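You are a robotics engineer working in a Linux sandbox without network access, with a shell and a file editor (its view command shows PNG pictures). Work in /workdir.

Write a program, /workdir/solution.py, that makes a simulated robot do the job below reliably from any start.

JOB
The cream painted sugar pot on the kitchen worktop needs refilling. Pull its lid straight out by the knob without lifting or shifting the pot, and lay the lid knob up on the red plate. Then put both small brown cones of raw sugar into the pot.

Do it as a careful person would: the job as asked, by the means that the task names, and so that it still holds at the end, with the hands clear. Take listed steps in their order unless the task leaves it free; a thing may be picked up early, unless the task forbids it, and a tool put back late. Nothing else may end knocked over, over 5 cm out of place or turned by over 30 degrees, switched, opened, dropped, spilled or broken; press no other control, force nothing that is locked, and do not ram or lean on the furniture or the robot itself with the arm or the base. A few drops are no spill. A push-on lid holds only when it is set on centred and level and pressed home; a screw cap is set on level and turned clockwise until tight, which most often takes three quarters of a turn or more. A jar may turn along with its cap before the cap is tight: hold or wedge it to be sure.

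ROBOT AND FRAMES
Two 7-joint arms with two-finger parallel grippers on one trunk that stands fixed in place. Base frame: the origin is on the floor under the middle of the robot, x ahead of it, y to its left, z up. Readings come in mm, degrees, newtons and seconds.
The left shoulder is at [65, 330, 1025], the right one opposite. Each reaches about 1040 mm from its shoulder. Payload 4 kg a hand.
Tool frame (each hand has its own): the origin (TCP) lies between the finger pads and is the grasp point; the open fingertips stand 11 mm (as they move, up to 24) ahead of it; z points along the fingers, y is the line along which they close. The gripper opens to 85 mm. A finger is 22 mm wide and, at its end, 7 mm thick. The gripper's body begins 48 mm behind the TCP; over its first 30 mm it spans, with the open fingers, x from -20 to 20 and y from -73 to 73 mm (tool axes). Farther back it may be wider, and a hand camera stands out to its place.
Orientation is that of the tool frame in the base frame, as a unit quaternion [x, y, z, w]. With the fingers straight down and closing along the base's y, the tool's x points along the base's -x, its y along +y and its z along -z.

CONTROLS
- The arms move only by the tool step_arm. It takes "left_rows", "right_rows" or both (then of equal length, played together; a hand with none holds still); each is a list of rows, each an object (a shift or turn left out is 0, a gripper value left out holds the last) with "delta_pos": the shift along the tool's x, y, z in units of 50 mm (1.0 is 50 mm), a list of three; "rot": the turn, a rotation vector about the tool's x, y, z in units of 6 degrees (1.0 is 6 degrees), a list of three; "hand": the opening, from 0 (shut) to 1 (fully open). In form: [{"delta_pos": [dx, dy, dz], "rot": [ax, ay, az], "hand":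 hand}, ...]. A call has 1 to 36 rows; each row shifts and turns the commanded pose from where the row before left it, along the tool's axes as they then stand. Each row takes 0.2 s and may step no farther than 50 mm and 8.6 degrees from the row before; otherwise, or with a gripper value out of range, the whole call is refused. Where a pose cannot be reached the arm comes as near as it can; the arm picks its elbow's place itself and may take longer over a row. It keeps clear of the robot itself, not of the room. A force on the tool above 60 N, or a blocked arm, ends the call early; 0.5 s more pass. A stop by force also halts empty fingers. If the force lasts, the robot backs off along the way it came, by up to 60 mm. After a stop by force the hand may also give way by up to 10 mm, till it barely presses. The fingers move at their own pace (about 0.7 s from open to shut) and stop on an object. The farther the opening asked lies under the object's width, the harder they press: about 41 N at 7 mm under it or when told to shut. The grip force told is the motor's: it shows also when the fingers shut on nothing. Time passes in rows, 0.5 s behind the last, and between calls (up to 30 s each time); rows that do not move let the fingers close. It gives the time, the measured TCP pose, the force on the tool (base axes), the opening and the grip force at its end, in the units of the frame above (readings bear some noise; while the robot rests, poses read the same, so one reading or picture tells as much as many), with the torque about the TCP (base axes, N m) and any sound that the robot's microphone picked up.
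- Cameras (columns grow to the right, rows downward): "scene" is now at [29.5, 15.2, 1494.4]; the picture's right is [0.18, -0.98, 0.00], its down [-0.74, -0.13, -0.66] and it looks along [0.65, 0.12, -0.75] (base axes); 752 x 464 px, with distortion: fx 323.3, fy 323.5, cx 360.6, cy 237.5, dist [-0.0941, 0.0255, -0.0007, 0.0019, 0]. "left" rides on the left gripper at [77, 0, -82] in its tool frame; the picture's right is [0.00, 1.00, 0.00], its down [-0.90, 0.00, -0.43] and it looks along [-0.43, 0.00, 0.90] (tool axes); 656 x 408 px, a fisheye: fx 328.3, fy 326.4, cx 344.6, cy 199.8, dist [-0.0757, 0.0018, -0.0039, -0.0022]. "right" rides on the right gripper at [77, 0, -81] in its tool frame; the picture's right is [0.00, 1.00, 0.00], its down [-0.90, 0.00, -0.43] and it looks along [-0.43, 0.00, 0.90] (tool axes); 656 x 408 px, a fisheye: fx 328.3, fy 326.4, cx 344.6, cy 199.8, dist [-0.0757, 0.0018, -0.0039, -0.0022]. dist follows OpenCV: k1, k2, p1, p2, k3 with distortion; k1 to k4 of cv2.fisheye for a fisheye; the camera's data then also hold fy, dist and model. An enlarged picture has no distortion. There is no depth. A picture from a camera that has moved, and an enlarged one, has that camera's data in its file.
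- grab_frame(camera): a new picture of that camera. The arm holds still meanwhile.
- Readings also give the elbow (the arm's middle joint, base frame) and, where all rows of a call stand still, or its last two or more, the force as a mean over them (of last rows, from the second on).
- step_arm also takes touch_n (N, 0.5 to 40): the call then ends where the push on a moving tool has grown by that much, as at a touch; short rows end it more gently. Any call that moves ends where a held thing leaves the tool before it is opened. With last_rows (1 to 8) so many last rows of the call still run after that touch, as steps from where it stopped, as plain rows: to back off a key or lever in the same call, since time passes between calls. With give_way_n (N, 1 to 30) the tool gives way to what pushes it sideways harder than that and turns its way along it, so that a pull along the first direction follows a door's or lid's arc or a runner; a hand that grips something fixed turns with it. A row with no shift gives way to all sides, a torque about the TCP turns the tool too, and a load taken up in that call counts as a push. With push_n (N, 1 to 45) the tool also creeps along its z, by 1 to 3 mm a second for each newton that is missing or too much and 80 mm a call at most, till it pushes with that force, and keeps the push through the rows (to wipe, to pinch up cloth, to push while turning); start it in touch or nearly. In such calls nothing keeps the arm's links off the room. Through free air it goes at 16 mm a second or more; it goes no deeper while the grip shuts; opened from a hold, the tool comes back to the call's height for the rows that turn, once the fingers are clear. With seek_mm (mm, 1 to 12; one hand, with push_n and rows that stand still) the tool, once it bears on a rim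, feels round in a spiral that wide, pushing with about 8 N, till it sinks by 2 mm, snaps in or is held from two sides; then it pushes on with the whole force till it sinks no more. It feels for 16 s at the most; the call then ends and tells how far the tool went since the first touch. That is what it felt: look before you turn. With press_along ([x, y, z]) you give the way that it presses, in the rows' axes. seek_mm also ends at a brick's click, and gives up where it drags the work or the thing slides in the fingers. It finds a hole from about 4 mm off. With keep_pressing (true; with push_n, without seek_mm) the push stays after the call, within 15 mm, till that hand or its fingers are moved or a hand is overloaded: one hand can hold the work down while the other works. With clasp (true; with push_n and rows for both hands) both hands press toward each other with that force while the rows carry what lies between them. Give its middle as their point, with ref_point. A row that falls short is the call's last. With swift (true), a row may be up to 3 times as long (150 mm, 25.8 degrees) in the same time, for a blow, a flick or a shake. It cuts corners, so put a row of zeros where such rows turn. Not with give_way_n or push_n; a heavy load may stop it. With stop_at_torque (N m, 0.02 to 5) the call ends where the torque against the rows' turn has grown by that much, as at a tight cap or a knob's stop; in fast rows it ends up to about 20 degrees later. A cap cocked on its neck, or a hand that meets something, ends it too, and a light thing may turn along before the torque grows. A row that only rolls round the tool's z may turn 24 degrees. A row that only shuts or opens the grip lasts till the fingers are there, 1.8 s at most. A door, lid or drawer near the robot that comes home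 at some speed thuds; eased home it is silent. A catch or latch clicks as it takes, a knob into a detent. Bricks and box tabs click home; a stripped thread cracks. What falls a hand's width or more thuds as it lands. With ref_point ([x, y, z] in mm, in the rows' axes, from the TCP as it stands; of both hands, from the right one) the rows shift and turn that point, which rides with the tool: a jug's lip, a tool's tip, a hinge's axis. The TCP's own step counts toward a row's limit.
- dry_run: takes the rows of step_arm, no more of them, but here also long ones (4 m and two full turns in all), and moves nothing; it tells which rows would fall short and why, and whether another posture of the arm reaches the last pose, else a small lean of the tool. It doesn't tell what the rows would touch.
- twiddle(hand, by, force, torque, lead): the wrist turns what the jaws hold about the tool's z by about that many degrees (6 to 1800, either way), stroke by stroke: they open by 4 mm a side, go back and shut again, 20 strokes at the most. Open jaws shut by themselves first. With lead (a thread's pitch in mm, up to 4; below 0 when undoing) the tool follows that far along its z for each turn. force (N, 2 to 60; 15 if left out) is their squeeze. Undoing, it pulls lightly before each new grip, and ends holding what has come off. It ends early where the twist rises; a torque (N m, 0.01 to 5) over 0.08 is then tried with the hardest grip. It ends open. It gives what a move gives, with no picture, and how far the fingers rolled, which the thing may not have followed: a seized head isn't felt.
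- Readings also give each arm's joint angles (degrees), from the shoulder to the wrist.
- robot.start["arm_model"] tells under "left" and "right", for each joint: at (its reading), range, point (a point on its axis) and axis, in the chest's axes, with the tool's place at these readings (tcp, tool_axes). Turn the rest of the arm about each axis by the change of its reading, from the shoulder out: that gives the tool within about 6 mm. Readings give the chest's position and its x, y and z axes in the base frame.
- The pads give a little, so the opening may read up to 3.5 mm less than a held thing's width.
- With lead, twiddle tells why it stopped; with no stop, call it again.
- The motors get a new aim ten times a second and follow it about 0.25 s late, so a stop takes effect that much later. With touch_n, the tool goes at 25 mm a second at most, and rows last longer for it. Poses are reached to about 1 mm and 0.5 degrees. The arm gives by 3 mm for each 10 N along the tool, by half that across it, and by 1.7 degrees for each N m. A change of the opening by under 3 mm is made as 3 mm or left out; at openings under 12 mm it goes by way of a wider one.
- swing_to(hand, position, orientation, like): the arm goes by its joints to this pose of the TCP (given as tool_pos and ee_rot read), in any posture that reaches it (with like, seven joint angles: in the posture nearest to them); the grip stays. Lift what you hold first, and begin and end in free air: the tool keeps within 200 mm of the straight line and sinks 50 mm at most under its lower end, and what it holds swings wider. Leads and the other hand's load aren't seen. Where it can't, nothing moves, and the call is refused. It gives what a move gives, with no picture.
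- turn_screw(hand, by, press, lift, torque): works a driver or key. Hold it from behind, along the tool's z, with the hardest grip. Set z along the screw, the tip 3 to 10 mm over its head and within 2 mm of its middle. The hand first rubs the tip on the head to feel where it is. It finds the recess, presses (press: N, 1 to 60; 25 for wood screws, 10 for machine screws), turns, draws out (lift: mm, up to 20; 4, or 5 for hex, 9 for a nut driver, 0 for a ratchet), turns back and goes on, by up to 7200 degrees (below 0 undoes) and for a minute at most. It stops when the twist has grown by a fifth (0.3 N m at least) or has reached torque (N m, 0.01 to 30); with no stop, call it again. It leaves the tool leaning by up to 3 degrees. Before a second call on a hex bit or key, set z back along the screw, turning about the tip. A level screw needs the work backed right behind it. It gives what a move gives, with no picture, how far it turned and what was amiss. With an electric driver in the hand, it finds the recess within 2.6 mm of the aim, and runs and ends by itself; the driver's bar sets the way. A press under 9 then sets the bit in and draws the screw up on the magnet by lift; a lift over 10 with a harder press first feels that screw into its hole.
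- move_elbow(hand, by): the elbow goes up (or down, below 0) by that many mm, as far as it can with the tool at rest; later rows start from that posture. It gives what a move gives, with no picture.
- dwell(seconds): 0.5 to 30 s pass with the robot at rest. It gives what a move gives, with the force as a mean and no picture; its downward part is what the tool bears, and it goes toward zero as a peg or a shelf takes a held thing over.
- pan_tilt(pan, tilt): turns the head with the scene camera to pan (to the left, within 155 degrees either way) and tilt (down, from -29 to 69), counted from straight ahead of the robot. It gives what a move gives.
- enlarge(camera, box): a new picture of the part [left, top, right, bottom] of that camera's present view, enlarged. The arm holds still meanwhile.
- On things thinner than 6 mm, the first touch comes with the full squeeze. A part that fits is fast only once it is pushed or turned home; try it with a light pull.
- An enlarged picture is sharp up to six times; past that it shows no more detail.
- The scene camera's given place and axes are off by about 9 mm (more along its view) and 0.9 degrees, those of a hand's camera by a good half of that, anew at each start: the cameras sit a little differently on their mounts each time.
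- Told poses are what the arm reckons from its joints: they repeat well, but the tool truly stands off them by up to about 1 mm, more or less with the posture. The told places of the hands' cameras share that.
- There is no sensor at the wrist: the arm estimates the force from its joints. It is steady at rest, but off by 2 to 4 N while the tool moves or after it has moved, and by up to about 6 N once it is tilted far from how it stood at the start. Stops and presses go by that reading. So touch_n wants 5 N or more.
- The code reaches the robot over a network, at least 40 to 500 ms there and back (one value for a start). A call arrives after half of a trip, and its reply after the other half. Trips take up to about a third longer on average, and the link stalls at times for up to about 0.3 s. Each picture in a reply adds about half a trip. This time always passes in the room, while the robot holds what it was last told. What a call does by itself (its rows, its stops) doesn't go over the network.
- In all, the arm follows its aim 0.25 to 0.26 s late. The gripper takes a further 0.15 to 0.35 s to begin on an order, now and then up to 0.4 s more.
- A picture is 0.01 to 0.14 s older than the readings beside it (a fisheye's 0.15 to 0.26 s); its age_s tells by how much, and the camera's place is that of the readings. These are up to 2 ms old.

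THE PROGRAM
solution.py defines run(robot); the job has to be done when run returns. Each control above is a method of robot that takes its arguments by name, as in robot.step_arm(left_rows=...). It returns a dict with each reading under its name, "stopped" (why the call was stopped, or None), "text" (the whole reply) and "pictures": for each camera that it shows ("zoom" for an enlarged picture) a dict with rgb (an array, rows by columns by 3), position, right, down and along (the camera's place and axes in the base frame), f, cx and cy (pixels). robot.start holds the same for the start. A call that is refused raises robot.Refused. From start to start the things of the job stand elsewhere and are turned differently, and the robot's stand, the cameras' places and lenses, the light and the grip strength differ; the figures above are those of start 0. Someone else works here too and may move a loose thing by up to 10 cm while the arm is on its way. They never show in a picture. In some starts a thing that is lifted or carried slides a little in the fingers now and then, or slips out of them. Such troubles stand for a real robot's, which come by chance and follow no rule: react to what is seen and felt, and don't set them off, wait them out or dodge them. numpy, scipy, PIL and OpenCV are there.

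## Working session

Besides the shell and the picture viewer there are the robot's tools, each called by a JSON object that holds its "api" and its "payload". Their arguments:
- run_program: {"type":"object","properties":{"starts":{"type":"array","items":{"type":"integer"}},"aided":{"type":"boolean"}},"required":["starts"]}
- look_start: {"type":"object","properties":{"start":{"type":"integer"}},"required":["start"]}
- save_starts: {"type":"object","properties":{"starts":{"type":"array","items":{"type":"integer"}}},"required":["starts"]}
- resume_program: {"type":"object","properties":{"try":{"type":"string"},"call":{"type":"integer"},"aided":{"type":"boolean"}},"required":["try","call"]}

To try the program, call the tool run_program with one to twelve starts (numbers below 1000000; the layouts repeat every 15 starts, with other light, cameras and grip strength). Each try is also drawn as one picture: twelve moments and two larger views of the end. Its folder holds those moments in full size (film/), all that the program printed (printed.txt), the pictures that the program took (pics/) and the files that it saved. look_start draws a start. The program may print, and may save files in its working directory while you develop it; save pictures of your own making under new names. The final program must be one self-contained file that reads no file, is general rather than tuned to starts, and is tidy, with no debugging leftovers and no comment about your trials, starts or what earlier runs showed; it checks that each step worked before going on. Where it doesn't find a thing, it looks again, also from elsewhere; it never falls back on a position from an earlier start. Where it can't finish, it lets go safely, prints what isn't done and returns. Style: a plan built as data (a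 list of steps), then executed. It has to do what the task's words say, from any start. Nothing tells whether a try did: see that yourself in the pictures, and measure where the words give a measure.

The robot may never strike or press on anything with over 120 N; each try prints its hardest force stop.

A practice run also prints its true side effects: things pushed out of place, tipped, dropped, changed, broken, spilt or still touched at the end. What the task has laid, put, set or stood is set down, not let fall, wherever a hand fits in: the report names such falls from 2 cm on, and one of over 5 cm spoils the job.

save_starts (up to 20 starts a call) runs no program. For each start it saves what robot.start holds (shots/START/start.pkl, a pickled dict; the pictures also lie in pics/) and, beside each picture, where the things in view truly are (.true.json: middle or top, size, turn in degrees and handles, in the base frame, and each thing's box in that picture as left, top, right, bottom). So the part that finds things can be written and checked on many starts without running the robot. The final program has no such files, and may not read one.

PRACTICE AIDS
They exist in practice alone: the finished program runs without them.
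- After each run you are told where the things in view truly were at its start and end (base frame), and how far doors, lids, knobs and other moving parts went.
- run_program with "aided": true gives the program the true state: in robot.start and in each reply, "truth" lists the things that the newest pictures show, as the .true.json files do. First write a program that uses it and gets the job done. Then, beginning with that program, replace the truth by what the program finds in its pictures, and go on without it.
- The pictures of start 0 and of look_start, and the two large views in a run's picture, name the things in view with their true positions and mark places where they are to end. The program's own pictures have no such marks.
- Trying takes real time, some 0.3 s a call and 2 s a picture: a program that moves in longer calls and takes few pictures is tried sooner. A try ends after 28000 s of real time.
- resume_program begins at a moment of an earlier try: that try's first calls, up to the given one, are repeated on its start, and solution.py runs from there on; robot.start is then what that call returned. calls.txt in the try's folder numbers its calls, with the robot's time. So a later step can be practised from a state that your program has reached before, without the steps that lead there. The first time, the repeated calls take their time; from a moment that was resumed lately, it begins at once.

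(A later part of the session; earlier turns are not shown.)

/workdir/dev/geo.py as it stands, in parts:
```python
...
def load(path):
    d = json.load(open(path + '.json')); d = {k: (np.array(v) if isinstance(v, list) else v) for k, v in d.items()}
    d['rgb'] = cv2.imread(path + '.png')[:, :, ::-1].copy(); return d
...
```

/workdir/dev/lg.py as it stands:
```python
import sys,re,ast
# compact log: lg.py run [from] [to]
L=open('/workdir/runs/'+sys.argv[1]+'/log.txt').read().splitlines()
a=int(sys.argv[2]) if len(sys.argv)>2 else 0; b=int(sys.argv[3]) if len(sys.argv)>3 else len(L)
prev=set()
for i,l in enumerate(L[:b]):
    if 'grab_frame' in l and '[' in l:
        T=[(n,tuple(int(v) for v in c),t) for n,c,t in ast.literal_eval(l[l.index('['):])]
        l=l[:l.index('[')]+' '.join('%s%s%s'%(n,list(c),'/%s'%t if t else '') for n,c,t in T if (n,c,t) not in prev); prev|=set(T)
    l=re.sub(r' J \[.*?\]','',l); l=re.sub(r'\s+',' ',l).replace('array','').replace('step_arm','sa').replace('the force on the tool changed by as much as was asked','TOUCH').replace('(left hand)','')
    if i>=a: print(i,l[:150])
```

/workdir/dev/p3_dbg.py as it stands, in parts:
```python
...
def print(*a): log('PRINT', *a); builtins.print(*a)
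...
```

```bash
cd /workdir/dev; python3 lg.py 033_start239 135 460
```

```text
135  grab_frame 29 pot[732, 350, 956] sugar[755, 432, 928]
136  find -> [732.3 351.6 910. ] 0.1s
137  enlarge 30 [256, 99, 441, 282] 
138  sugar_area -> 0 0.0s
139  sa 11 t 148.6 pos [444.8, 291.2, 1187.5] F [1.0, 0.8, 0.6] w 85.3 g 0.0 
140  grab_frame 31 
141 DROP 1 [('lid', [726, 174, 936], 0), ('plate', [726, 174, 918], 0), ('sugar', [593, 271, 928], 0), ('pot', [732, 350, 956], 0), ('sugar', [755, 432, 9
142 == look_for_cones
143  sa 4 t 150.9 pos [452.2, 361.7, 1186.8] F [1.8, -0.1, 1.9] w 85.3 g 0.1 
144  grab_frame 32 
145  enlarge 33 [213, 101, 480, 359] 
146  find_cones -> [([595.6, 271. , 928. , 0. , 0. , 1. , 45.5])] 1.2s
147  enlarge 34 [230, 241, 506, 408] 
148  find_cones -> [] 0.9s
149  enlarge 35 [219, 18, 441, 194] 
150  find_cones -> [([756.9, 432.1, 928. , 0. , 0. , 1. , 52.8])] 0.7s
151 == unwind
152 == take_cone
153  choose [10. 30. 0.]
154  sa 11 t 159.6 pos [695.7, 411.6, 1060.2] F [1.4, 0.3, 2.7] w 46.1 g 0.2 
155  grab_frame 36 
156  enlarge 37 [168, 18, 521, 368] 
157  find_cones -> [([756.8, 432.9, 928. , 0. , 0. , 1. , 54.7])] 0.8s
158  choose [60. 25. 0.]
159  sa 13 t 165.6 pos [745.7, 405.9, 993.6] F [1.8, 0.9, 4.4] w 46.1 g 0.5 
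160  grab_frame 38 pot[731, 350, 956]
161  enlarge 39 [259, 127, 436, 303] 
162  find_cones -> [([755.4, 433.9, 928. , 0. , 0. , 1. , 57. ])] 0.3s
163  sa 13 t 169.0 pos [747.9, 408.4, 985.2] F [0.9, 2.0, 4.3] w 46.1 g 0.0 stopped in row 4 : TOUCH; the commanded pose now lies on the row's line, as fa
164  sa 11 t 170.6 pos [747.9, 411.3, 982.5] F [2.0, 1.5, 3.7] w 46.1 g 0.3 stopped in row 4 : TOUCH; the commanded pose now lies on the row's line, as fa
165  sa 10 t 172.0 pos [747.6, 411.3, 981.5] F [1.6, 0.8, 4.2] w 46.1 g 0.4 stopped in row 3 : TOUCH; the commanded pose now lies on the row's line, as fa
166 PRINT cycle: the fingers met something on the way down
167 == let_go
168  sa 5 t 174.6 pos [740.5, 392.4, 1021.8] F [1.6, 0.4, 2.0] w 46.1 g 0.2 
169 == unwind
170 == look_for_cones
171  sa 25 t 180.5 pos [451.6, 362.0, 1187.6] F [2.4, 0.8, 0.6] w 85.3 g 0.0 
172  grab_frame 40 pot[729, 348, 956]
173  enlarge 41 [215, 101, 481, 358] 
174  find_cones -> [([595. , 271.1, 928. , 0. , 0. , 1. , 44.5])] 1.2s
175  enlarge 42 [231, 240, 507, 408] 
176  find_cones -> [] 0.9s
177  enlarge 43 [220, 18, 442, 193] 
178  find_cones -> [([756.2, 432.3, 928. , 0. , 0. , 1. , 54.8])] 0.8s
179 == unwind
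180 == take_cone
181  choose [30. 30. 0.]
182  sa 10 t 189.8 pos [678.1, 426.8, 1059.5] F [0.8, -0.9, -0.6] w 46.1 g 0.1 
183  grab_frame 44 
184  enlarge 45 [211, 19, 561, 369] 
185  find_cones -> [([756.4, 433.7, 928. , 0. , 0. , 1. , 52.9])] 0.9s
186  choose [60. 25. 0.]
187  sa 10 t 195.5 pos [745.3, 406.9, 992.6] F [-0.2, -1.3, 1.4] w 46.1 g 0.0 
188  grab_frame 46 
189  enlarge 47 [260, 128, 437, 304] 
190  find_cones -> [([755.2, 433.7, 928. , 0. , 0. , 1. , 58.6])] 0.2s
191  sa 13 t 199.1 pos [748.2, 412.4, 980.0] F [1.8, 0.0, 1.8] w 46.1 g 0.4 stopped in row 6 : TOUCH; the commanded pose now lies on the row's line, as fa
192  sa 9 t 200.7 pos [749.1, 414.5, 976.1] F [1.6, 1.5, 1.3] w 46.1 g 0.0 stopped in row 4 : TOUCH; the commanded pose now lies on the row's line, as far
193  sa 8 t 202.3 pos [749.0, 415.5, 972.5] F [2.2, 1.7, 1.5] w 46.1 g 0.0 stopped in row 4 : TOUCH; the commanded pose now lies on the row's line, as far
194  sa 7 t 204.4 pos [750.5, 421.2, 959.5] F [0.7, 0.8, 2.3] w 46.1 g 0.2 stopped in row 6 : TOUCH; the commanded pose now lies on the row's line, as far
195 PRINT cycle: the fingers met something on the way down
196 == let_go
197  sa 5 t 206.7 pos [743.3, 402.8, 1000.4] F [1.5, 1.6, 0.7] w 46.1 g 0.1 
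198 == unwind
199 == look_for_cones
200  sa 17 t 211.4 pos [451.9, 360.9, 1188.1] F [2.6, 0.2, 0.6] w 85.3 g 0.1 
201  grab_frame 48 pot[727, 343, 956]
202  enlarge 49 [213, 100, 479, 357] 
203  find_cones -> [([595. , 270.8, 928. , 0. , 0. , 1. , 43.1])] 1.3s
204  enlarge 50 [229, 239, 505, 408] 
205  find_cones -> [] 1.0s
206  enlarge 51 [218, 18, 440, 193] 
207  find_cones -> [([756.3, 432.2, 928. , 0. , 0. , 1. , 56.8])] 0.9s
208 == unwind
209 == take_cone
210  choose [ 0. 30. 0.]
211  sa 11 t 220.5 pos [699.0, 378.9, 1059.2] F [1.6, 1.1, 1.5] w 46.1 g 0.1 
212  grab_frame 52 
213  enlarge 53 [133, 14, 483, 365] 
214  find_cones -> [([756.7, 432.4, 928. , 0. , 0. , 1. , 53.5]), ([666.1, 474.1, 923.8, -0.2, -1. , -0.2, 36. ])] 0.9s
215  choose [60. 25. 0.]
216  sa 14 t 226.9 pos [746.0, 404.9, 992.7] F [2.4, -1.0, 2.3] w 46.1 g 0.0 
217  grab_frame 54 
218  enlarge 55 [258, 126, 435, 302] 
219  find_cones -> [([755.5, 433.3, 928. , 0. , 0. , 1. , 57.5])] 0.2s
220  sa 13 t 232.2 pos [752.2, 424.8, 952.4] F [1.2, 0.4, 3.3] w 46.1 g 0.1 stopped in row 13 : TOUCH; the commanded pose now lies on the row's line, as f
221  sa 1 t 234.6 pos [752.3, 424.8, 952.6] F [1.0, -0.1, 2.4] w 26.7 g 34.4 
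222  sa 5 t 236.5 pos [744.7, 417.9, 970.3] F [2.8, 0.4, 1.0] w 26.7 g 33.5 
223 == _drop
224  sa 16 t 238.3 pos [744.6, 418.0, 1018.0] F [0.6, 1.2, 0.9] w 0.0 g 27.1 stopped in row 5 : the held thing left the tool; the commanded pose is now th
225  sa 1 t 239.8 pos [744.6, 417.9, 1017.8] F [1.2, 1.8, 0.6] w 20.0 g 0.2 
226 PRINT cycle: it slipped out of the fingers
227 == let_go
228  sa 5 t 242.2 pos [735.6, 400.6, 1059.2] F [-0.8, -0.9, 1.5] w 20.0 g 0.0 
229 == unwind
230 == look_for_cones
231  sa 13 t 245.7 pos [452.3, 362.3, 1187.4] F [1.7, -1.1, 2.0] w 85.3 g 0.0 
232  grab_frame 56 sugar[780, 413, 928]
233  enlarge 57 [214, 101, 480, 358] 
234  find_cones -> [([596.6, 270.8, 928. , 0. , 0. , 1. , 44.6])] 1.2s
235  enlarge 58 [230, 240, 506, 408] 
236  find_cones -> [] 0.9s
237  enlarge 59 [219, 18, 441, 193] 
238  find_cones -> [([783.7, 413.3, 928. , 0. , 0. , 1. , 53. ])] 0.7s
239 == unwind
240 == take_cone
241  choose [ 0. 30. 0.]
242  sa 11 t 254.7 pos [718.8, 405.6, 1059.1] F [2.1, 0.9, 1.0] w 46.1 g 0.0 
243  grab_frame 60 
244  enlarge 61 [168, 13, 527, 369] 
245  find_cones -> [([781.8, 413.7, 928. , 0. , 0. , 1. , 55.5])] 0.8s
246  choose [20. 12. 0.]
247  sa 7 t 259.5 pos [767.8, 407.6, 996.8] F [0.1, 0.4, 2.4] w 46.1 g 0.1 
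248  grab_frame 62 
249  enlarge 63 [258, 121, 439, 295] 
250  find_cones -> [([780.6, 414. , 928. , 0. , 0. , 1. , 60.7])] 0.3s
251  sa 13 t 264.6 pos [776.7, 411.6, 960.4] F [1.2, 0.9, 2.1] w 46.1 g 0.1 stopped in row 13 : TOUCH; the commanded pose now lies on the row's line, as f
252  sa 3 t 266.1 pos [777.8, 411.4, 959.9] F [0.0, 0.1, 2.7] w 46.1 g 0.1 stopped in row 3 : TOUCH; the commanded pose now lies on the row's line, as far
253 PRINT cycle: the fingers met something on the way down
254 == let_go
255  sa 5 t 268.4 pos [768.4, 407.3, 1004.1] F [1.5, 0.8, 2.0] w 46.1 g 0.1 
256 == unwind
257 == look_for_cones
258  sa 21 t 273.5 pos [452.2, 362.6, 1188.3] F [2.8, 0.9, 1.6] w 85.3 g 0.0 
259  grab_frame 64 
260  enlarge 65 [214, 100, 480, 357] 
261  find_cones -> [([595.6, 270.8, 928. , 0. , 0. , 1. , 44. ])] 1.3s
262  enlarge 66 [230, 239, 505, 408] 
263  find_cones -> [] 0.9s
264  enlarge 67 [219, 17, 441, 192] 
265  find_cones -> [([782.6, 413.1, 928. , 0. , 0. , 1. , 53.7])] 0.7s
266 == unwind
267 == take_cone
268  choose [30. 30. 0.]
269  sa 11 t 282.6 pos [704.4, 408.7, 1060.1] F [-0.3, -1.2, 2.1] w 46.1 g 0.0 
270  grab_frame 68 
271  enlarge 69 [211, 17, 561, 368] 
272  find_cones -> [([782. , 414.5, 928. , 0. , 0. , 1. , 57.3])] 0.8s
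273  choose [40. 18. 0.]
274  sa 7 t 287.5 pos [767.3, 398.8, 995.8] F [1.7, -0.1, 2.3] w 46.1 g 0.0 
275  grab_frame 70 
276  enlarge 71 [260, 126, 436, 297] 
277  find_cones -> [([781. , 414.5, 928. , 0. , 0. , 1. , 60.5])] 0.2s
278  sa 13 t 292.5 pos [776.1, 410.1, 952.2] F [0.8, 0.2, 2.5] w 46.1 g 0.0 
279  sa 1 t 294.7 pos [776.0, 409.9, 952.3] F [0.8, 0.2, 2.5] w 27.2 g 34.0 
280  sa 4 t 296.5 pos [775.9, 409.8, 970.0] F [1.0, -0.5, 1.1] w 27.2 g 33.8 
281 == _drop
282  sa 9 t 299.2 pos [775.4, 410.0, 977.1] F [3.1, -1.0, 4.2] w 27.2 g 33.1 
283  sa 6 t 301.3 pos [761.8, 396.4, 1058.7] F [1.2, 2.9, 2.3] w 40.5 g 0.0 
284  sa 3 t 302.8 pos [744.4, 394.8, 1094.1] F [0.5, 0.7, 1.1] w 40.5 g 0.1 
285  sa 2 t 304.1 pos [744.4, 395.1, 1095.3] F [0.6, 0.3, 0.5] w 40.5 g 0.0 
286  choose [ 0. 30. 0.]
287  sa 4 t 306.2 pos [681.8, 350.2, 1062.2] F [2.3, 0.9, 1.6] w 46.3 g 0.0 
288  grab_frame 72 pot[716, 341, 956] sugar[822, 408, 928]
289  find -> [716.5 342.3 910. ] 0.1s
290  enlarge 73 [271, 124, 456, 309] 
291  sugar_area -> 0 0.0s
292  sa 11 t 310.6 pos [437.0, 288.6, 1186.1] F [3.0, 1.3, 2.0] w 85.3 g 0.1 
293  grab_frame 74 
294 DROP 3 [('lid', [726, 174, 936], 0), ('plate', [726, 174, 918], 0), ('sugar', [593, 271, 928], 0), ('pot', [716, 341, 956], 0), ('sugar', [822, 408, 9
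295 == look_for_cones
296  sa 4 t 312.9 pos [445.1, 359.1, 1188.0] F [2.8, -0.8, 0.8] w 85.3 g 0.1 
297  grab_frame 75 
298  enlarge 76 [216, 106, 483, 365] 
299  find_cones -> [([595.6, 271.3, 928. , 0. , 0. , 1. , 43.6])] 1.2s
300  enlarge 77 [234, 248, 508, 408] 
301  find_cones -> [] 0.8s
302  enlarge 78 [220, 22, 445, 200] 
303  find_cones -> [([824.6, 408.5, 928. , 0. , 0. , 1. , 56.3])] 0.8s
304 == unwind
305 == take_cone
306  choose [10. 30. 0.]
307  sa 13 t 322.2 pos [761.5, 391.3, 1059.5] F [2.1, -0.8, 2.1] w 46.3 g 0.0 
308  grab_frame 79 
309  enlarge 80 [170, 18, 525, 364] 
310  find_cones -> [([823.8, 409.2, 928. , 0. , 0. , 1. , 55.1])] 0.9s
311  choose [30. 25. 0.]
312  sa 5 t 326.6 pos [800.0, 391.6, 991.4] F [2.3, 1.0, 0.4] w 46.3 g 0.2 
313  grab_frame 81 
314  enlarge 82 [257, 125, 436, 303] 
315  find_cones -> [([823.4, 408.9, 928. , 0. , 0. , 1. , 63. ])] 0.2s
316  sa 13 t 331.5 pos [815.4, 403.8, 951.8] F [0.3, 0.9, 1.3] w 46.3 g 0.1 
317  sa 1 t 333.7 pos [815.3, 403.7, 952.0] F [0.2, 0.9, 1.0] w 26.7 g 33.4 
318  sa 4 t 335.4 pos [815.4, 403.7, 969.4] F [1.5, 0.5, 2.8] w 26.7 g 34.2 
319 == put_cone
320  choose [ 0. 25. 0.]
321  sa 13 t 337.7 pos [791.4, 388.2, 1026.1] F [0.8, -0.2, 2.6] w 0.0 g 27.3 stopped in row 5 : the held thing left the tool; the commanded pose is now t
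322  sa 1 t 339.4 pos [791.5, 388.2, 1026.6] F [0.8, -0.1, 2.7] w 20.0 g 0.0 
323 == check_pot
324  sa 3 t 340.9 pos [785.4, 383.8, 1042.4] F [0.5, 1.5, 1.5] w 20.0 g 0.1 
325  choose [ 0. 30. 0.]
326  sa 7 t 343.7 pos [666.2, 340.9, 1062.6] F [1.4, 0.7, -0.5] w 46.1 g 0.1 
327  grab_frame 83 sugar[839, 373, 924]/99
328  find -> [716.3 342.7 910. ] 0.1s
329  enlarge 84 [254, 100, 438, 282] 
330  sugar_area -> 0 0.0s
331 PRINT put the first cone into the pot: no new cone shows in the pot
332 == let_go
333 == unwind
334 == look_for_cones
335  sa 10 t 347.9 pos [444.2, 359.6, 1188.1] F [1.2, 0.6, 1.7] w 84.8 g 0.0 
336  grab_frame 85 
337  enlarge 86 [216, 104, 483, 363] 
338  find_cones -> [([594.8, 271.1, 928. , 0. , 0. , 1. , 43.3])] 1.0s
339  enlarge 87 [233, 245, 507, 408] 
340  find_cones -> [] 0.7s
341  enlarge 88 [221, 19, 445, 198] 
342  find_cones -> [] 0.8s
343  enlarge 89 [105, 124, 328, 370] 
344  find_cones -> [] 0.9s
345  enlarge 90 [377, 97, 585, 325] 
346  find_cones -> [([594.7, 270.9, 928. , 0. , 0. , 1. , 43. ])] 0.8s
347  sa 6 t 358.0 pos [429.3, 220.4, 1187.1] F [1.4, 1.8, 1.8] w 84.8 g 0.0 
348  grab_frame 91 
349  enlarge 92 [133, 109, 377, 360] 
350  find_cones -> [([595. , 270.6, 928. , 0. , 0. , 1. , 44.4])] 1.3s
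351  enlarge 93 [143, 245, 402, 408] 
352  find_cones -> [] 0.8s
353  enlarge 94 [148, 26, 353, 200] 
354  find_cones -> [] 0.7s
355  enlarge 95 [61, 135, 217, 350] 
356  find_cones -> [] 0.9s
357  enlarge 96 [261, 91, 517, 340] 
358  find_cones -> [([594.9, 270.6, 928. , 0. , 0. , 1. , 47.1])] 1.1s
359  sa 4 t 368.1 pos [407.9, 292.8, 1191.0] F [0.7, 0.6, 2.6] w 84.8 g 0.1 
360  grab_frame 97 
361  enlarge 98 [170, 25, 433, 282] 
362  find_cones -> [([594.8, 271.6, 928. , 0. , 0. , 1. , 43.8])] 1.2s
363  enlarge 99 [187, 162, 456, 408] 
364  find_cones -> [] 0.9s
365  enlarge 100 [178, 0, 401, 115] 
366  find_cones -> [] 0.7s
367  enlarge 101 [81, 56, 269, 291] 
368  find_cones -> [] 1.0s
369  enlarge 102 [92, 0, 263, 144] 
370  find_cones -> [] 0.4s
371  enlarge 103 [318, 14, 555, 256] 
372  find_cones -> [([594.9, 271.5, 928. , 0. , 0. , 1. , 44.7])] 1.0s
373  sa 7 t 379.9 pos [455.1, 458.7, 1187.1] F [0.8, 0.0, -0.6] w 84.8 g 0.0 
374  grab_frame 104 
375  enlarge 105 [295, 107, 544, 358] 
376  find_cones -> [([595.7, 271.1, 928. , 0. , 0. , 1. , 44. ])] 1.3s
377  enlarge 106 [316, 246, 564, 408] 
378  find_cones -> [] 0.8s
379  enlarge 107 [287, 22, 508, 200] 
380  find_cones -> [([841.9, 374.4, 923.8, 0.7, -0.7, -0.2, 62. ])] 0.8s
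381  enlarge 108 [153, 122, 414, 382] 
382  find_cones -> [] 0.9s
383  enlarge 109 [166, 32, 384, 219] 
384  find_cones -> [] 0.7s
385  enlarge 110 [458, 105, 620, 316] 
386  find_cones -> [([595.7, 271.3, 928. , 0. , 0. , 1. , 46.2])] 0.9s
387  sa 13 t 393.4 pos [417.5, 120.3, 1188.5] F [2.2, 1.6, 1.2] w 84.8 g 0.1 
388  grab_frame 111 
389  enlarge 112 [92, 115, 293, 347] 
390  find_cones -> [([594.8, 270.4, 928. , 0. , 0. , 1. , 50.1])] 2.0s
391  enlarge 113 [98, 242, 313, 408] 
392  find_cones -> [] 1.1s
393  enlarge 114 [108, 32, 285, 199] 
394  find_cones -> [] 0.8s
395  enlarge 115 [39, 141, 154, 333] 
396  find_cones -> [] 0.4s
397  enlarge 116 [190, 92, 451, 343] 
398  find_cones -> [([594.7, 270.5, 928. , 0. , 0. , 1. , 51.4])] 1.5s
399 == unwind
400 == take_cone
401  choose [ 0. 30. 0.]
402  sa 9 t 405.9 pos [530.8, 278.6, 1059.7] F [1.4, 0.0, 1.0] w 46.1 g 0.1 
403  grab_frame 117 
404  enlarge 118 [167, 15, 526, 370] 
405  find_cones -> [([595. , 271.6, 928. , 0. , 0. , 1. , 45.6])] 1.2s
406  choose [ 0. 25. 0.]
407  sa 4 t 410.5 pos [565.4, 274.7, 992.9] F [1.4, -0.6, 1.5] w 46.1 g 0.0 
408  grab_frame 119 
409  enlarge 120 [258, 126, 436, 303] 
410  find_cones -> [([594.1, 271.4, 928. , 0. , 0. , 1. , 55.2])] 0.2s
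411  sa 13 t 415.5 pos [583.8, 272.3, 951.4] F [3.0, -1.0, 2.2] w 46.1 g 0.0 
412  sa 1 t 417.7 pos [584.1, 272.4, 950.8] F [2.5, 0.0, 2.4] w 27.2 g 33.9 
413  sa 4 t 419.4 pos [584.0, 272.0, 968.9] F [2.8, 0.1, 1.6] w 27.2 g 33.5 
414 == put_cone
415  choose [ 0. 25. 0.]
416  sa 13 t 421.4 pos [614.7, 288.5, 1009.7] F [1.3, -0.1, 1.6] w 0.0 g 27.1 stopped in row 5 : the held thing left the tool; the commanded pose is now t
417  sa 1 t 422.9 pos [614.8, 288.9, 1009.4] F [1.4, -0.1, 1.9] w 20.0 g 0.0 
418 == check_pot
419  sa 5 t 424.8 pos [599.9, 288.0, 1042.1] F [-0.4, -1.1, 1.4] w 20.0 g 0.1 
420  choose [ 0. 30. 0.]
421  sa 4 t 427.0 pos [666.1, 342.3, 1061.8] F [1.6, -1.4, 0.5] w 46.1 g 0.1 
422  grab_frame 121 sugar[591, 279, 924]/99
423  find -> [716.7 342.1 910. ] 0.1s
424  enlarge 122 [257, 98, 442, 281] 
425  sugar_area -> 0 0.0s
426 PRINT put the first cone into the pot: no new cone shows in the pot
427 == let_go
428 == unwind
429 == look_for_cones
430  sa 10 t 431.7 pos [445.6, 359.6, 1189.1] F [-0.1, 1.6, 0.9] w 84.8 g 0.0 
431  grab_frame 123 
432  enlarge 124 [216, 106, 482, 364] 
433  find_cones -> [([592.6, 278.7, 923.8, -1. , -0.2, -0.1, 47.3])] 1.2s
434  enlarge 125 [233, 247, 507, 408] 
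435  find_cones -> [] 0.8s
436  enlarge 126 [220, 21, 444, 200] 
437  find_cones -> [] 0.8s
438  enlarge 127 [105, 127, 327, 372] 
439  find_cones -> [] 0.9s
440  enlarge 128 [120, 38, 312, 218] 
441  find_cones -> [] 0.6s
442  enlarge 129 [377, 98, 584, 326] 
443  find_cones -> [([592.7, 278.5, 923.8, -1. , -0.2, -0.2, 45.3])] 0.9s
444  sa 6 t 443.3 pos [430.0, 219.6, 1186.3] F [1.9, 2.4, 1.0] w 84.8 g 0.0 
445  grab_frame 130 
446  enlarge 131 [134, 107, 378, 358] 
447  find_cones -> [([592. , 278.5, 923.8, -1. , -0.2, -0.2, 48.4])] 1.2s
448  enlarge 132 [143, 244, 402, 408] 
449  find_cones -> [] 0.8s
450  enlarge 133 [150, 24, 355, 198] 
451  find_cones -> [] 0.7s
452  enlarge 134 [62, 133, 217, 348] 
453  find_cones -> [] 0.9s
454  enlarge 135 [262, 90, 519, 340] 
455  find_cones -> [([592. , 278.7, 923.8, -1. , -0.2, -0.2, 49.8])] 1.0s
456  sa 4 t 453.2 pos [407.8, 292.8, 1190.2] F [0.4, 1.5, 1.9] w 84.8 g 0.0 
457  grab_frame 136 
458  enlarge 137 [169, 25, 433, 282] 
459  find_cones -> [([592.3, 279.5, 923.8, -1. , -0.2, -0.2, 46.8])] 1.2s
```

```bash
cd /workdir/dev; python3 lg.py 033_start239 460 700 | grep -v 'enlarge\|find_cones -> \[\]'
```

```text
469  find_cones -> [([592.2, 279.4, 923.8, -1. , -0.2, -0.2, 48.9])] 0.9s
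470  sa 7 t 464.7 pos [456.1, 458.8, 1187.8] F [1.5, 0.8, 0.9] w 84.8 g 0.0 
471  grab_frame 143 
473  find_cones -> [([592.7, 279.5, 923.8, -1. , -0.2, -0.2, 46.5])] 1.1s
477  find_cones -> [([840.6, 374.9, 923.8, 0.7, -0.7, -0.2, 60.9])] 0.8s
483  find_cones -> [([592.7, 279.4, 923.8, -1. , -0.2, -0.2, 47.9])] 0.8s
484  sa 13 t 477.6 pos [420.5, 119.2, 1186.8] F [1.4, 0.3, 2.2] w 84.8 g 0.1 
485  grab_frame 150 
487  find_cones -> [([592.2, 278.3, 923.8, -1. , -0.2, -0.2, 53.2])] 1.2s
489  find_cones -> [([403.9, 233.2, 923.8, -0.4, -0.9, -0.3, 36. ])] 0.8s
495  find_cones -> [([498.1, 145.7, 923.8, -0.7, -0.7, -0.1, 35. ])] 1.2s
496 == unwind
497 == take_cone
498  choose [ 0. 30. 0.]
499  sa 10 t 489.1 pos [532.3, 329.8, 1060.1] F [1.4, 0.6, 0.2] w 46.1 g 0.1 
500  grab_frame 156 
502  find_cones -> [([592.2, 279.6, 923.8, -1. , -0.2, -0.2, 44.5])] 1.1s
503  choose [20. 15. 1.]
504  sa 5 t 493.8 pos [576.7, 276.1, 981.7] F [0.2, 0.8, 0.8] w 46.1 g 0.1 
505  grab_frame 158 
507  find_cones -> [([592.5, 279.9, 923.8, -1. , -0.2, -0.2, 51.2])] 0.3s
508  sa 13 t 498.8 pos [589.5, 279.1, 939.8] F [1.6, -0.4, 3.8] w 46.1 g 0.0 
509  sa 1 t 501.0 pos [589.5, 278.9, 940.2] F [1.9, -0.5, 4.1] w 32.3 g 33.6 
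510  sa 4 t 502.7 pos [589.4, 279.3, 957.8] F [1.5, 0.2, 1.9] w 32.3 g 34.2 
511 == put_cone
512  choose [ 0. 25. 0.]
513  sa 14 t 506.9 pos [692.8, 341.1, 1060.2] F [1.1, 0.0, 1.9] w 32.3 g 34.5 
514  grab_frame 160 sugar[697, 340, 1045]/109
515  find -> [716.1 342.5 910. ] 0.1s
516  sa 3 t 509.1 pos [692.0, 342.2, 1046.7] F [2.5, 0.9, 2.1] w 32.3 g 33.8 
517  sa 8 t 511.5 pos [703.8, 342.8, 1024.0] F [0.9, -0.5, 1.2] w 32.3 g 33.9 
518  sa 8 t 514.1 pos [713.6, 342.6, 1001.9] F [-0.4, 0.7, 1.3] w 32.3 g 33.2 
519  sa 1 t 515.6 pos [713.6, 342.5, 1002.0] F [-0.4, 0.6, 1.7] w 36.8 g 0.1 
520 == check_pot
521  sa 6 t 517.7 pos [696.0, 341.9, 1041.1] F [1.3, 0.1, 0.7] w 36.8 g 0.1 
522  choose [ 0. 30. 0.]
523  sa 3 t 519.7 pos [666.0, 341.5, 1061.9] F [0.8, 1.4, -0.3] w 46.1 g 0.1 
524  grab_frame 161 sugar[719, 339, 932]/180
525  find -> [715.5 343.3 910. ] 0.1s
527  sugar_area -> 523 0.0s
528 == look_for_cones
529  sa 10 t 524.1 pos [444.1, 358.6, 1187.5] F [1.5, 1.0, 1.4] w 84.8 g 0.0 
530  grab_frame 163 
541  sa 6 t 535.0 pos [429.4, 220.5, 1187.3] F [-1.0, 0.6, 2.4] w 84.8 g 0.1 
542  grab_frame 169 
555  sa 4 t 546.2 pos [408.1, 293.7, 1190.7] F [1.4, 0.9, 2.3] w 84.8 g 0.1 
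556  grab_frame 176 
569  sa 7 t 557.9 pos [454.4, 458.8, 1187.9] F [1.3, 2.5, 1.0] w 84.8 g 0.0 
570  grab_frame 183 
576  find_cones -> [([840.7, 374.7, 923.8, 0.7, -0.6, -0.2, 60.9])] 0.7s
583  sa 13 t 570.4 pos [419.2, 120.6, 1188.6] F [0.6, 0.7, 1.9] w 84.8 g 0.0 
584  grab_frame 190 
594  find_cones -> [([515.5, 129.3, 923.8, -0.7, -0.7, -0.1, 36.1])] 1.0s
595 == unwind
596 == take_cone
597  choose [ 0. 30. 0.]
598  sa 6 t 580.7 pos [456.5, 155.7, 1059.4] F [2.8, 1.1, 1.3] w 46.1 g 0.1 
599  grab_frame 196 
602 PRINT cycle: the cone is not where it was
603 == let_go
604 == unwind
605 == look_for_cones
606  sa 10 t 585.8 pos [443.5, 360.4, 1187.1] F [1.8, 1.1, 1.7] w 84.8 g 0.1 
607  grab_frame 198 
620  sa 6 t 597.2 pos [429.4, 219.2, 1187.3] F [0.1, 1.4, 1.6] w 84.8 g 0.1 
621  grab_frame 205 
632  sa 4 t 607.3 pos [407.5, 293.7, 1190.8] F [1.5, 1.9, 1.8] w 84.8 g 0.0 
633  grab_frame 211 
646  sa 7 t 619.3 pos [454.7, 458.8, 1187.6] F [1.2, 0.8, 1.0] w 84.8 g 0.1 
647  grab_frame 218 
653  find_cones -> [([841.1, 375. , 923.8, 0.7, -0.7, -0.2, 65.7])] 0.9s
660  sa 13 t 632.7 pos [418.1, 120.5, 1187.1] F [0.1, 1.8, 1.4] w 84.8 g 0.1 
661  grab_frame 225 
665  find_cones -> [([403.4, 233.2, 923.8, -0.4, -0.9, -0.3, 35.1])] 1.1s
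671  find_cones -> [([517.1, 125. , 923.8, -0.7, -0.7, -0.1, 36.9]), ([448.2, 193.7, 923.8, -0.7, -0.7, -0.1, 35.6]), ([495.3, 147. , 923.8, -0.7, -0.7, -
672 == unwind
673 == take_cone
674  choose [ 0. 30. 0.]
675  sa 8 t 644.5 pos [340.6, 251.2, 1060.1] F [0.4, 2.9, 2.6] w 46.1 g 0.0 
676  grab_frame 231 
679 PRINT cycle: the cone is not where it was
680 == let_go
681 == unwind
682 == look_for_cones
683  sa 8 t 649.4 pos [444.9, 360.4, 1187.0] F [1.2, 1.4, 1.5] w 84.8 g 0.1 
684  grab_frame 233 
697  sa 6 t 661.9 pos [429.5, 219.9, 1187.2] F [1.9, 1.7, 3.4] w 84.8 g 0.0 
698  grab_frame 240 
```

```bash
cd /workdir/dev; python3 lg.py 033_start251 0 30 | grep find; python3 lg.py 033_start251 125 215; python3 - <<'E'
import pickle
K=pickle.load(open('/workdir/runs/033_start251/keep2.pkl','rb'))
prev=None
for i,k in enumerate(K):
    for t in k.get('truth',[]):
        if 'tub' in t['name']:
            c=[int(v) for v in t['centre']]
            if c!=prev: print(i-1,t['name'],c); prev=c
E
```

```text
0 == find_work
1  find -> [755.9 465.5 910. ] 1.6s
2  find -> [800.5 263.4 910. ] 0.3s
11  find -> [746.8 445.6 910. ] 0.7s
12  find -> [779.1 250.1 910. ] 0.2s
13  find -> [662.8 636.4 910. ] 0.3s
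14  find -> [829.4 598.3 910. ] 0.4s
20  find_lid -> [ 753.1 444.6 1000. 0. 0. 1. ] 0.8s
28  find_lid -> [ 751.5 443.7 1002.8 0. 0. 1. ] 0.2s
125  sa 4 t 102.9 pos [638.9, 455.1, 961.8] F [0.9, 0.5, 0.6] w 31.3 g 30.5 
126  sa 4 t 104.3 pos [667.4, 452.1, 1026.8] F [-0.8, 0.2, -0.8] w 40.3 g 0.1 
127  sa 3 t 105.5 pos [650.0, 449.1, 1063.5] F [1.5, -1.0, 0.4] w 40.3 g 0.1 
128  sa 2 t 106.6 pos [650.3, 449.4, 1064.3] F [1.3, -1.3, 0.6] w 40.3 g 0.0 
129  choose [ 0. 30. 0.]
130  sa 3 t 107.9 pos [702.1, 436.5, 1062.7] F [0.1, 0.9, 0.7] w 46.4 g 0.0 
131  grab_frame 27 sugar[685, 556, 924]/99
132  find -> [751.1 444.4 910. ] 0.1s
133  enlarge 28 [259, 87, 445, 270] 
134  sugar_area -> 0 0.0s
135  sa 11 t 111.2 pos [479.8, 339.4, 1186.7] F [-1.2, -0.1, 1.4] w 85.3 g 0.0 
136  grab_frame 29 
137 DROP 1 [('lid', [785, 247, 936], 0), ('plate', [786, 246, 918], 0), ('sugar', [587, 441, 928], 0), ('pot', [753, 445, 956], 0), ('sugar', [685, 556, 9
138 == look_for_cones
139  sa 4 t 112.8 pos [479.9, 408.8, 1187.5] F [-1.0, -2.4, -0.6] w 85.3 g 0.0 
140  grab_frame 30 
141  enlarge 31 [208, 99, 479, 362] 
142  find_cones -> [([583. , 440.3, 928. , 0. , 0. , 1. , 63.6])] 1.3s
143  enlarge 32 [223, 240, 504, 408] 
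144  find_cones -> [] 0.9s
145  enlarge 33 [214, 16, 439, 195] 
146  find_cones -> [] 0.9s
147  enlarge 34 [100, 122, 318, 366] 
148  find_cones -> [([679.7, 555.3, 923.8, -0.8, -0.5, -0.1, 59.6])] 1.0s
149 == unwind
150 == take_cone
151  choose [40. 30. 0.]
152  sa 12 t 121.1 pos [647.7, 498.5, 1060.0] F [-0.4, -3.3, 1.7] w 46.4 g 0.0 
153  grab_frame 35 
154  enlarge 36 [164, 6, 529, 366] 
155  find_cones -> [([684.3, 553.9, 923.8, -0.8, -0.5, -0.1, 64.1])] 0.9s
156  choose [30. 30. 0.]
157  sa 23 t 128.0 pos [662.7, 526.9, 983.4] F [-0.9, -3.0, 1.6] w 53.1 g 0.0 
158  grab_frame 37 
159  enlarge 38 [273, 117, 443, 279] 
160  find_cones -> [([686.3, 559.6, 923.8, -0.8, -0.4, -0.3, 58.1])] 0.3s
161  choose [30. 30. 0.]
162  sa 3 t 130.1 pos [664.0, 533.6, 984.0] F [-0.7, -2.8, 1.0] w 53.1 g 0.0 
163  grab_frame 39 
164  enlarge 40 [270, 116, 445, 272] 
165  find_cones -> [([685.1, 557.8, 923.8, -0.8, -0.5, -0.2, 67.2])] 0.3s
166  sa 13 t 134.0 pos [678.0, 548.6, 944.5] F [-2.5, -2.9, 0.8] w 53.1 g 0.1 
167  sa 1 t 136.0 pos [677.8, 548.5, 944.9] F [-1.9, -2.4, 1.7] w 41.6 g 31.1 
168  sa 1 t 137.2 pos [677.9, 548.6, 943.9] F [0.5, -2.5, 0.3] w 46.0 g 0.1 
169 PRINT cycle: the fingers did not get a proper hold
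170 == let_go
171  sa 5 t 138.9 pos [663.9, 531.3, 983.5] F [-0.9, -2.6, 1.1] w 46.0 g 0.1 
172 == unwind
173 == look_for_cones
174  sa 15 t 142.6 pos [479.0, 409.7, 1187.9] F [-0.1, 0.0, 1.8] w 85.3 g 0.0 
175  grab_frame 41 sugar[685, 555, 924]/99
176  enlarge 42 [209, 98, 480, 361] 
177  find_cones -> [([582.4, 440.6, 928. , 0. , 0. , 1. , 64.1])] 1.1s
178  enlarge 43 [224, 239, 505, 408] 
179  find_cones -> [] 0.8s
180  enlarge 44 [215, 16, 439, 194] 
181  find_cones -> [] 0.7s
182  enlarge 45 [101, 121, 319, 366] 
183  find_cones -> [([678.7, 554.6, 923.8, -0.9, -0.5, -0.2, 62. ])] 0.9s
184 == unwind
185 == take_cone
186  choose [40. 30. 0.]
187  sa 12 t 150.5 pos [608.0, 520.4, 1059.8] F [-1.4, -0.8, 1.0] w 46.0 g 0.0 
188  grab_frame 46 
189  enlarge 47 [210, 8, 566, 365] 
190  find_cones -> [([683.7, 552.3, 923.8, -0.9, -0.5, -0.2, 61.7])] 1.0s
191  choose [30. 22. 0.]
192  sa 26 t 157.9 pos [666.2, 531.8, 987.1] F [-0.1, -2.8, 2.1] w 53.1 g 0.1 
193  grab_frame 48 
194  enlarge 49 [264, 116, 444, 278] 
195  find_cones -> [([684.3, 555.7, 923.8, -0.8, -0.5, -0.2, 65.1])] 0.3s
196  sa 13 t 161.8 pos [678.9, 549.6, 946.8] F [-0.9, -2.1, 1.2] w 53.1 g 0.0 
197  sa 1 t 163.7 pos [679.2, 549.8, 947.3] F [0.0, -2.3, 1.3] w 38.0 g 30.8 
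198  sa 6 t 165.5 pos [692.4, 535.8, 965.0] F [-0.5, -2.2, -0.1] w 38.0 g 30.7 
199 == _drop
200  sa 14 t 168.9 pos [692.2, 535.6, 970.8] F [-0.5, -0.4, 0.4] w 38.0 g 30.5 
201  sa 7 t 170.9 pos [720.8, 471.3, 1059.6] F [-0.2, 0.8, 2.1] w 39.7 g 0.1 
202  sa 3 t 172.2 pos [704.6, 468.4, 1096.7] F [-0.2, -0.1, 0.3] w 39.7 g 0.1 
203  sa 2 t 173.2 pos [704.6, 468.5, 1097.4] F [-0.2, -0.2, 0.5] w 39.7 g 0.1 
204  choose [ 0. 30. 0.]
205  sa 3 t 174.5 pos [701.3, 436.3, 1061.8] F [-1.1, -1.3, 1.9] w 45.6 g 0.0 
206  grab_frame 50 pot[753, 444, 956] sugar[725, 508, 924]/99
207  find -> [750.5 444. 910. ] 0.1s
208  enlarge 51 [259, 87, 446, 270] 
209  sugar_area -> 0 0.0s
210  sa 11 t 178.6 pos [481.7, 337.7, 1188.6] F [-0.8, 0.8, 1.7] w 85.3 g 0.1 
211  grab_frame 52 
212 DROP 4 [('lid', [785, 247, 936], 0), ('plate', [786, 246, 918], 0), ('sugar', [587, 441, 928], 0), ('pot', [753, 444, 956], 0), ('sugar', [725, 508, 9
213 == look_for_cones
214  sa 4 t 180.2 pos [479.5, 409.1, 1186.7] F [-2.5, -1.0, 2.0] w 85.3 g 0.2 
-1 tub lid [666, 635, 1066]
0 storage tub [666, 635, 985]
1 tub lid [666, 635, 1066]
1 storage tub [666, 635, 985]
2 tub lid [666, 635, 1066]
2 storage tub [666, 635, 985]
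3 tub lid [666, 635, 1066]
3 storage tub [666, 635, 985]
4 tub lid [666, 635, 1066]
5 storage tub [666, 635, 985]
6 tub lid [666, 635, 1066]
6 storage tub [666, 635, 985]
7 tub lid [666, 635, 1066]
7 storage tub [666, 635, 985]
8 tub lid [666, 635, 1066]
8 storage tub [666, 635, 985]
9 tub lid [666, 635, 1066]
9 storage tub [666, 635, 985]
10 tub lid [666, 635, 1066]
11 storage tub [666, 635, 985]
11 tub lid [666, 635, 1066]
12 storage tub [666, 635, 985]
13 tub lid [666, 635, 1066]
13 storage tub [666, 635, 985]
14 tub lid [666, 635, 1066]
14 storage tub [666, 635, 985]
15 tub lid [666, 635, 1066]
15 storage tub [666, 635, 985]
16 tub lid [666, 635, 1066]
17 storage tub [666, 635, 985]
17 tub lid [666, 635, 1066]
18 storage tub [666, 635, 985]
19 tub lid [666, 635, 1066]
19 storage tub [666, 635, 985]
20 tub lid [666, 635, 1066]
20 storage tub [666, 635, 985]
21 tub lid [666, 635, 1066]
21 storage tub [666, 635, 985]
22 tub lid [666, 635, 1066]
22 storage tub [666, 635, 985]
23 tub lid [666, 635, 1066]
23 storage tub [666, 635, 985]
24 tub lid [666, 635, 1066]
24 storage tub [666, 635, 985]
25 tub lid [666, 635, 1066]
26 storage tub [666, 635, 985]
26 tub lid [666, 635, 1066]
27 storage tub [666, 635, 985]
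28 tub lid [666, 635, 1066]
28 storage tub [666, 635, 985]
29 tub lid [666, 635, 1066]
29 storage tub [666, 635, 985]
30 tub lid [666, 635, 1066]
30 storage tub [666, 635, 985]
31 tub lid [666, 635, 1066]
31 storage tub [666, 635, 985]
32 tub lid [666, 635, 1066]
32 storage tub [666, 635, 985]
33 tub lid [666, 635, 1066]
33 storage tub [666, 635, 985]
34 tub lid [666, 635, 1066]
34 storage tub [666, 635, 985]
35 tub lid [666, 635, 1066]
35 storage tub [666, 635, 985]
36 tub lid [666, 635, 1066]
36 storage tub [666, 635, 985]
37 tub lid [666, 635, 1066]
38 storage tub [666, 635, 985]
38 tub lid [666, 635, 1066]
39 storage tub [666, 635, 985]
39 tub lid [666, 635, 1066]
40 storage tub [666, 635, 985]
40 tub lid [666, 635, 1066]
41 storage tub [666, 635, 985]
42 tub lid [666, 635, 1066]
42 storage tub [666, 635, 985]
43 tub lid [666, 635, 1066]
43 storage tub [666, 635, 985]
44 tub lid [666, 635, 1066]
44 storage tub [666, 635, 985]
45 tub lid [666, 635, 1066]
45 storage tub [666, 635, 985]
46 tub lid [666, 635, 1066]
46 storage tub [666, 635, 985]
47 tub lid [666, 635, 1066]
47 storage tub [666, 635, 985]
48 tub lid [666, 635, 1066]
49 storage tub [666, 635, 985]
49 tub lid [666, 635, 1066]
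50 tub lid [642, 667, 1066]
50 storage tub [642, 667, 985]
51 tub lid [642, 667, 1066]
51 storage tub [642, 667, 985]
52 tub lid [642, 667, 1066]
52 storage tub [642, 667, 985]
53 tub lid [642, 667, 1066]
53 storage tub [642, 667, 985]
54 tub lid [642, 667, 1066]
54 storage tub [642, 667, 985]
55 tub lid [642, 667, 1066]
55 storage tub [642, 667, 985]
56 tub lid [642, 667, 1066]
56 storage tub [642, 667, 985]
57 tub lid [642, 667, 1066]
57 storage tub [642, 667, 985]
58 tub lid [642, 667, 1066]
58 storage tub [642, 667, 985]
59 tub lid [642, 667, 1066]
60 storage tub [642, 667, 985]
60 tub lid [642, 667, 1066]
61 storage tub [642, 667, 985]
62 tub lid [642, 667, 1066]
62 storage tub [642, 667, 985]
63 tub lid [642, 667, 1066]
63 storage tub [642, 667, 985]
64 tub lid [642, 667, 1066]
64 storage tub [642, 667, 985]
65 tub lid [642, 667, 1066]
65 storage tub [642, 667, 985]
66 tub lid [642, 667, 1066]
67 storage tub [642, 667, 985]
67 tub lid [642, 667, 1066]
68 storage tub [642, 667, 985]
69 tub lid [642, 667, 1066]
69 storage tub [642, 667, 985]
70 tub lid [642, 667, 1066]
70 storage tub [642, 667, 985]
71 tub lid [642, 667, 1066]
71 storage tub [642, 667, 985]
72 tub lid [642, 667, 1066]
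72 storage tub [642, 667, 985]
73 tub lid [642, 667, 1066]
73 storage tub [642, 667, 985]
74 tub lid [642, 667, 1066]
74 storage tub [642, 667, 985]
75 tub lid [642, 667, 1066]
76 storage tub [642, 667, 985]
76 tub lid [642, 667, 1066]
77 storage tub [642, 667, 985]
78 tub lid [642, 667, 1066]
78 storage tub [642, 667, 985]
79 tub lid [642, 667, 1066]
79 storage tub [642, 667, 985]
80 tub lid [642, 667, 1066]
80 storage tub [642, 667, 985]
81 tub lid [642, 667, 1066]
81 storage tub [642, 667, 985]
82 tub lid [642, 667, 1066]
82 storage tub [642, 667, 985]
83 tub lid [642, 667, 1066]
83 storage tub [642, 667, 985]
84 tub lid [642, 667, 1066]
85 storage tub [642, 667, 985]
85 tub lid [642, 667, 1066]
86 storage tub [642, 667, 985]
87 tub lid [642, 667, 1066]
87 storage tub [642, 667, 985]
88 tub lid [642, 667, 1066]
88 storage tub [642, 667, 985]
89 tub lid [642, 667, 1066]
89 storage tub [642, 667, 985]
90 tub lid [642, 667, 1066]
90 storage tub [642, 667, 985]
```

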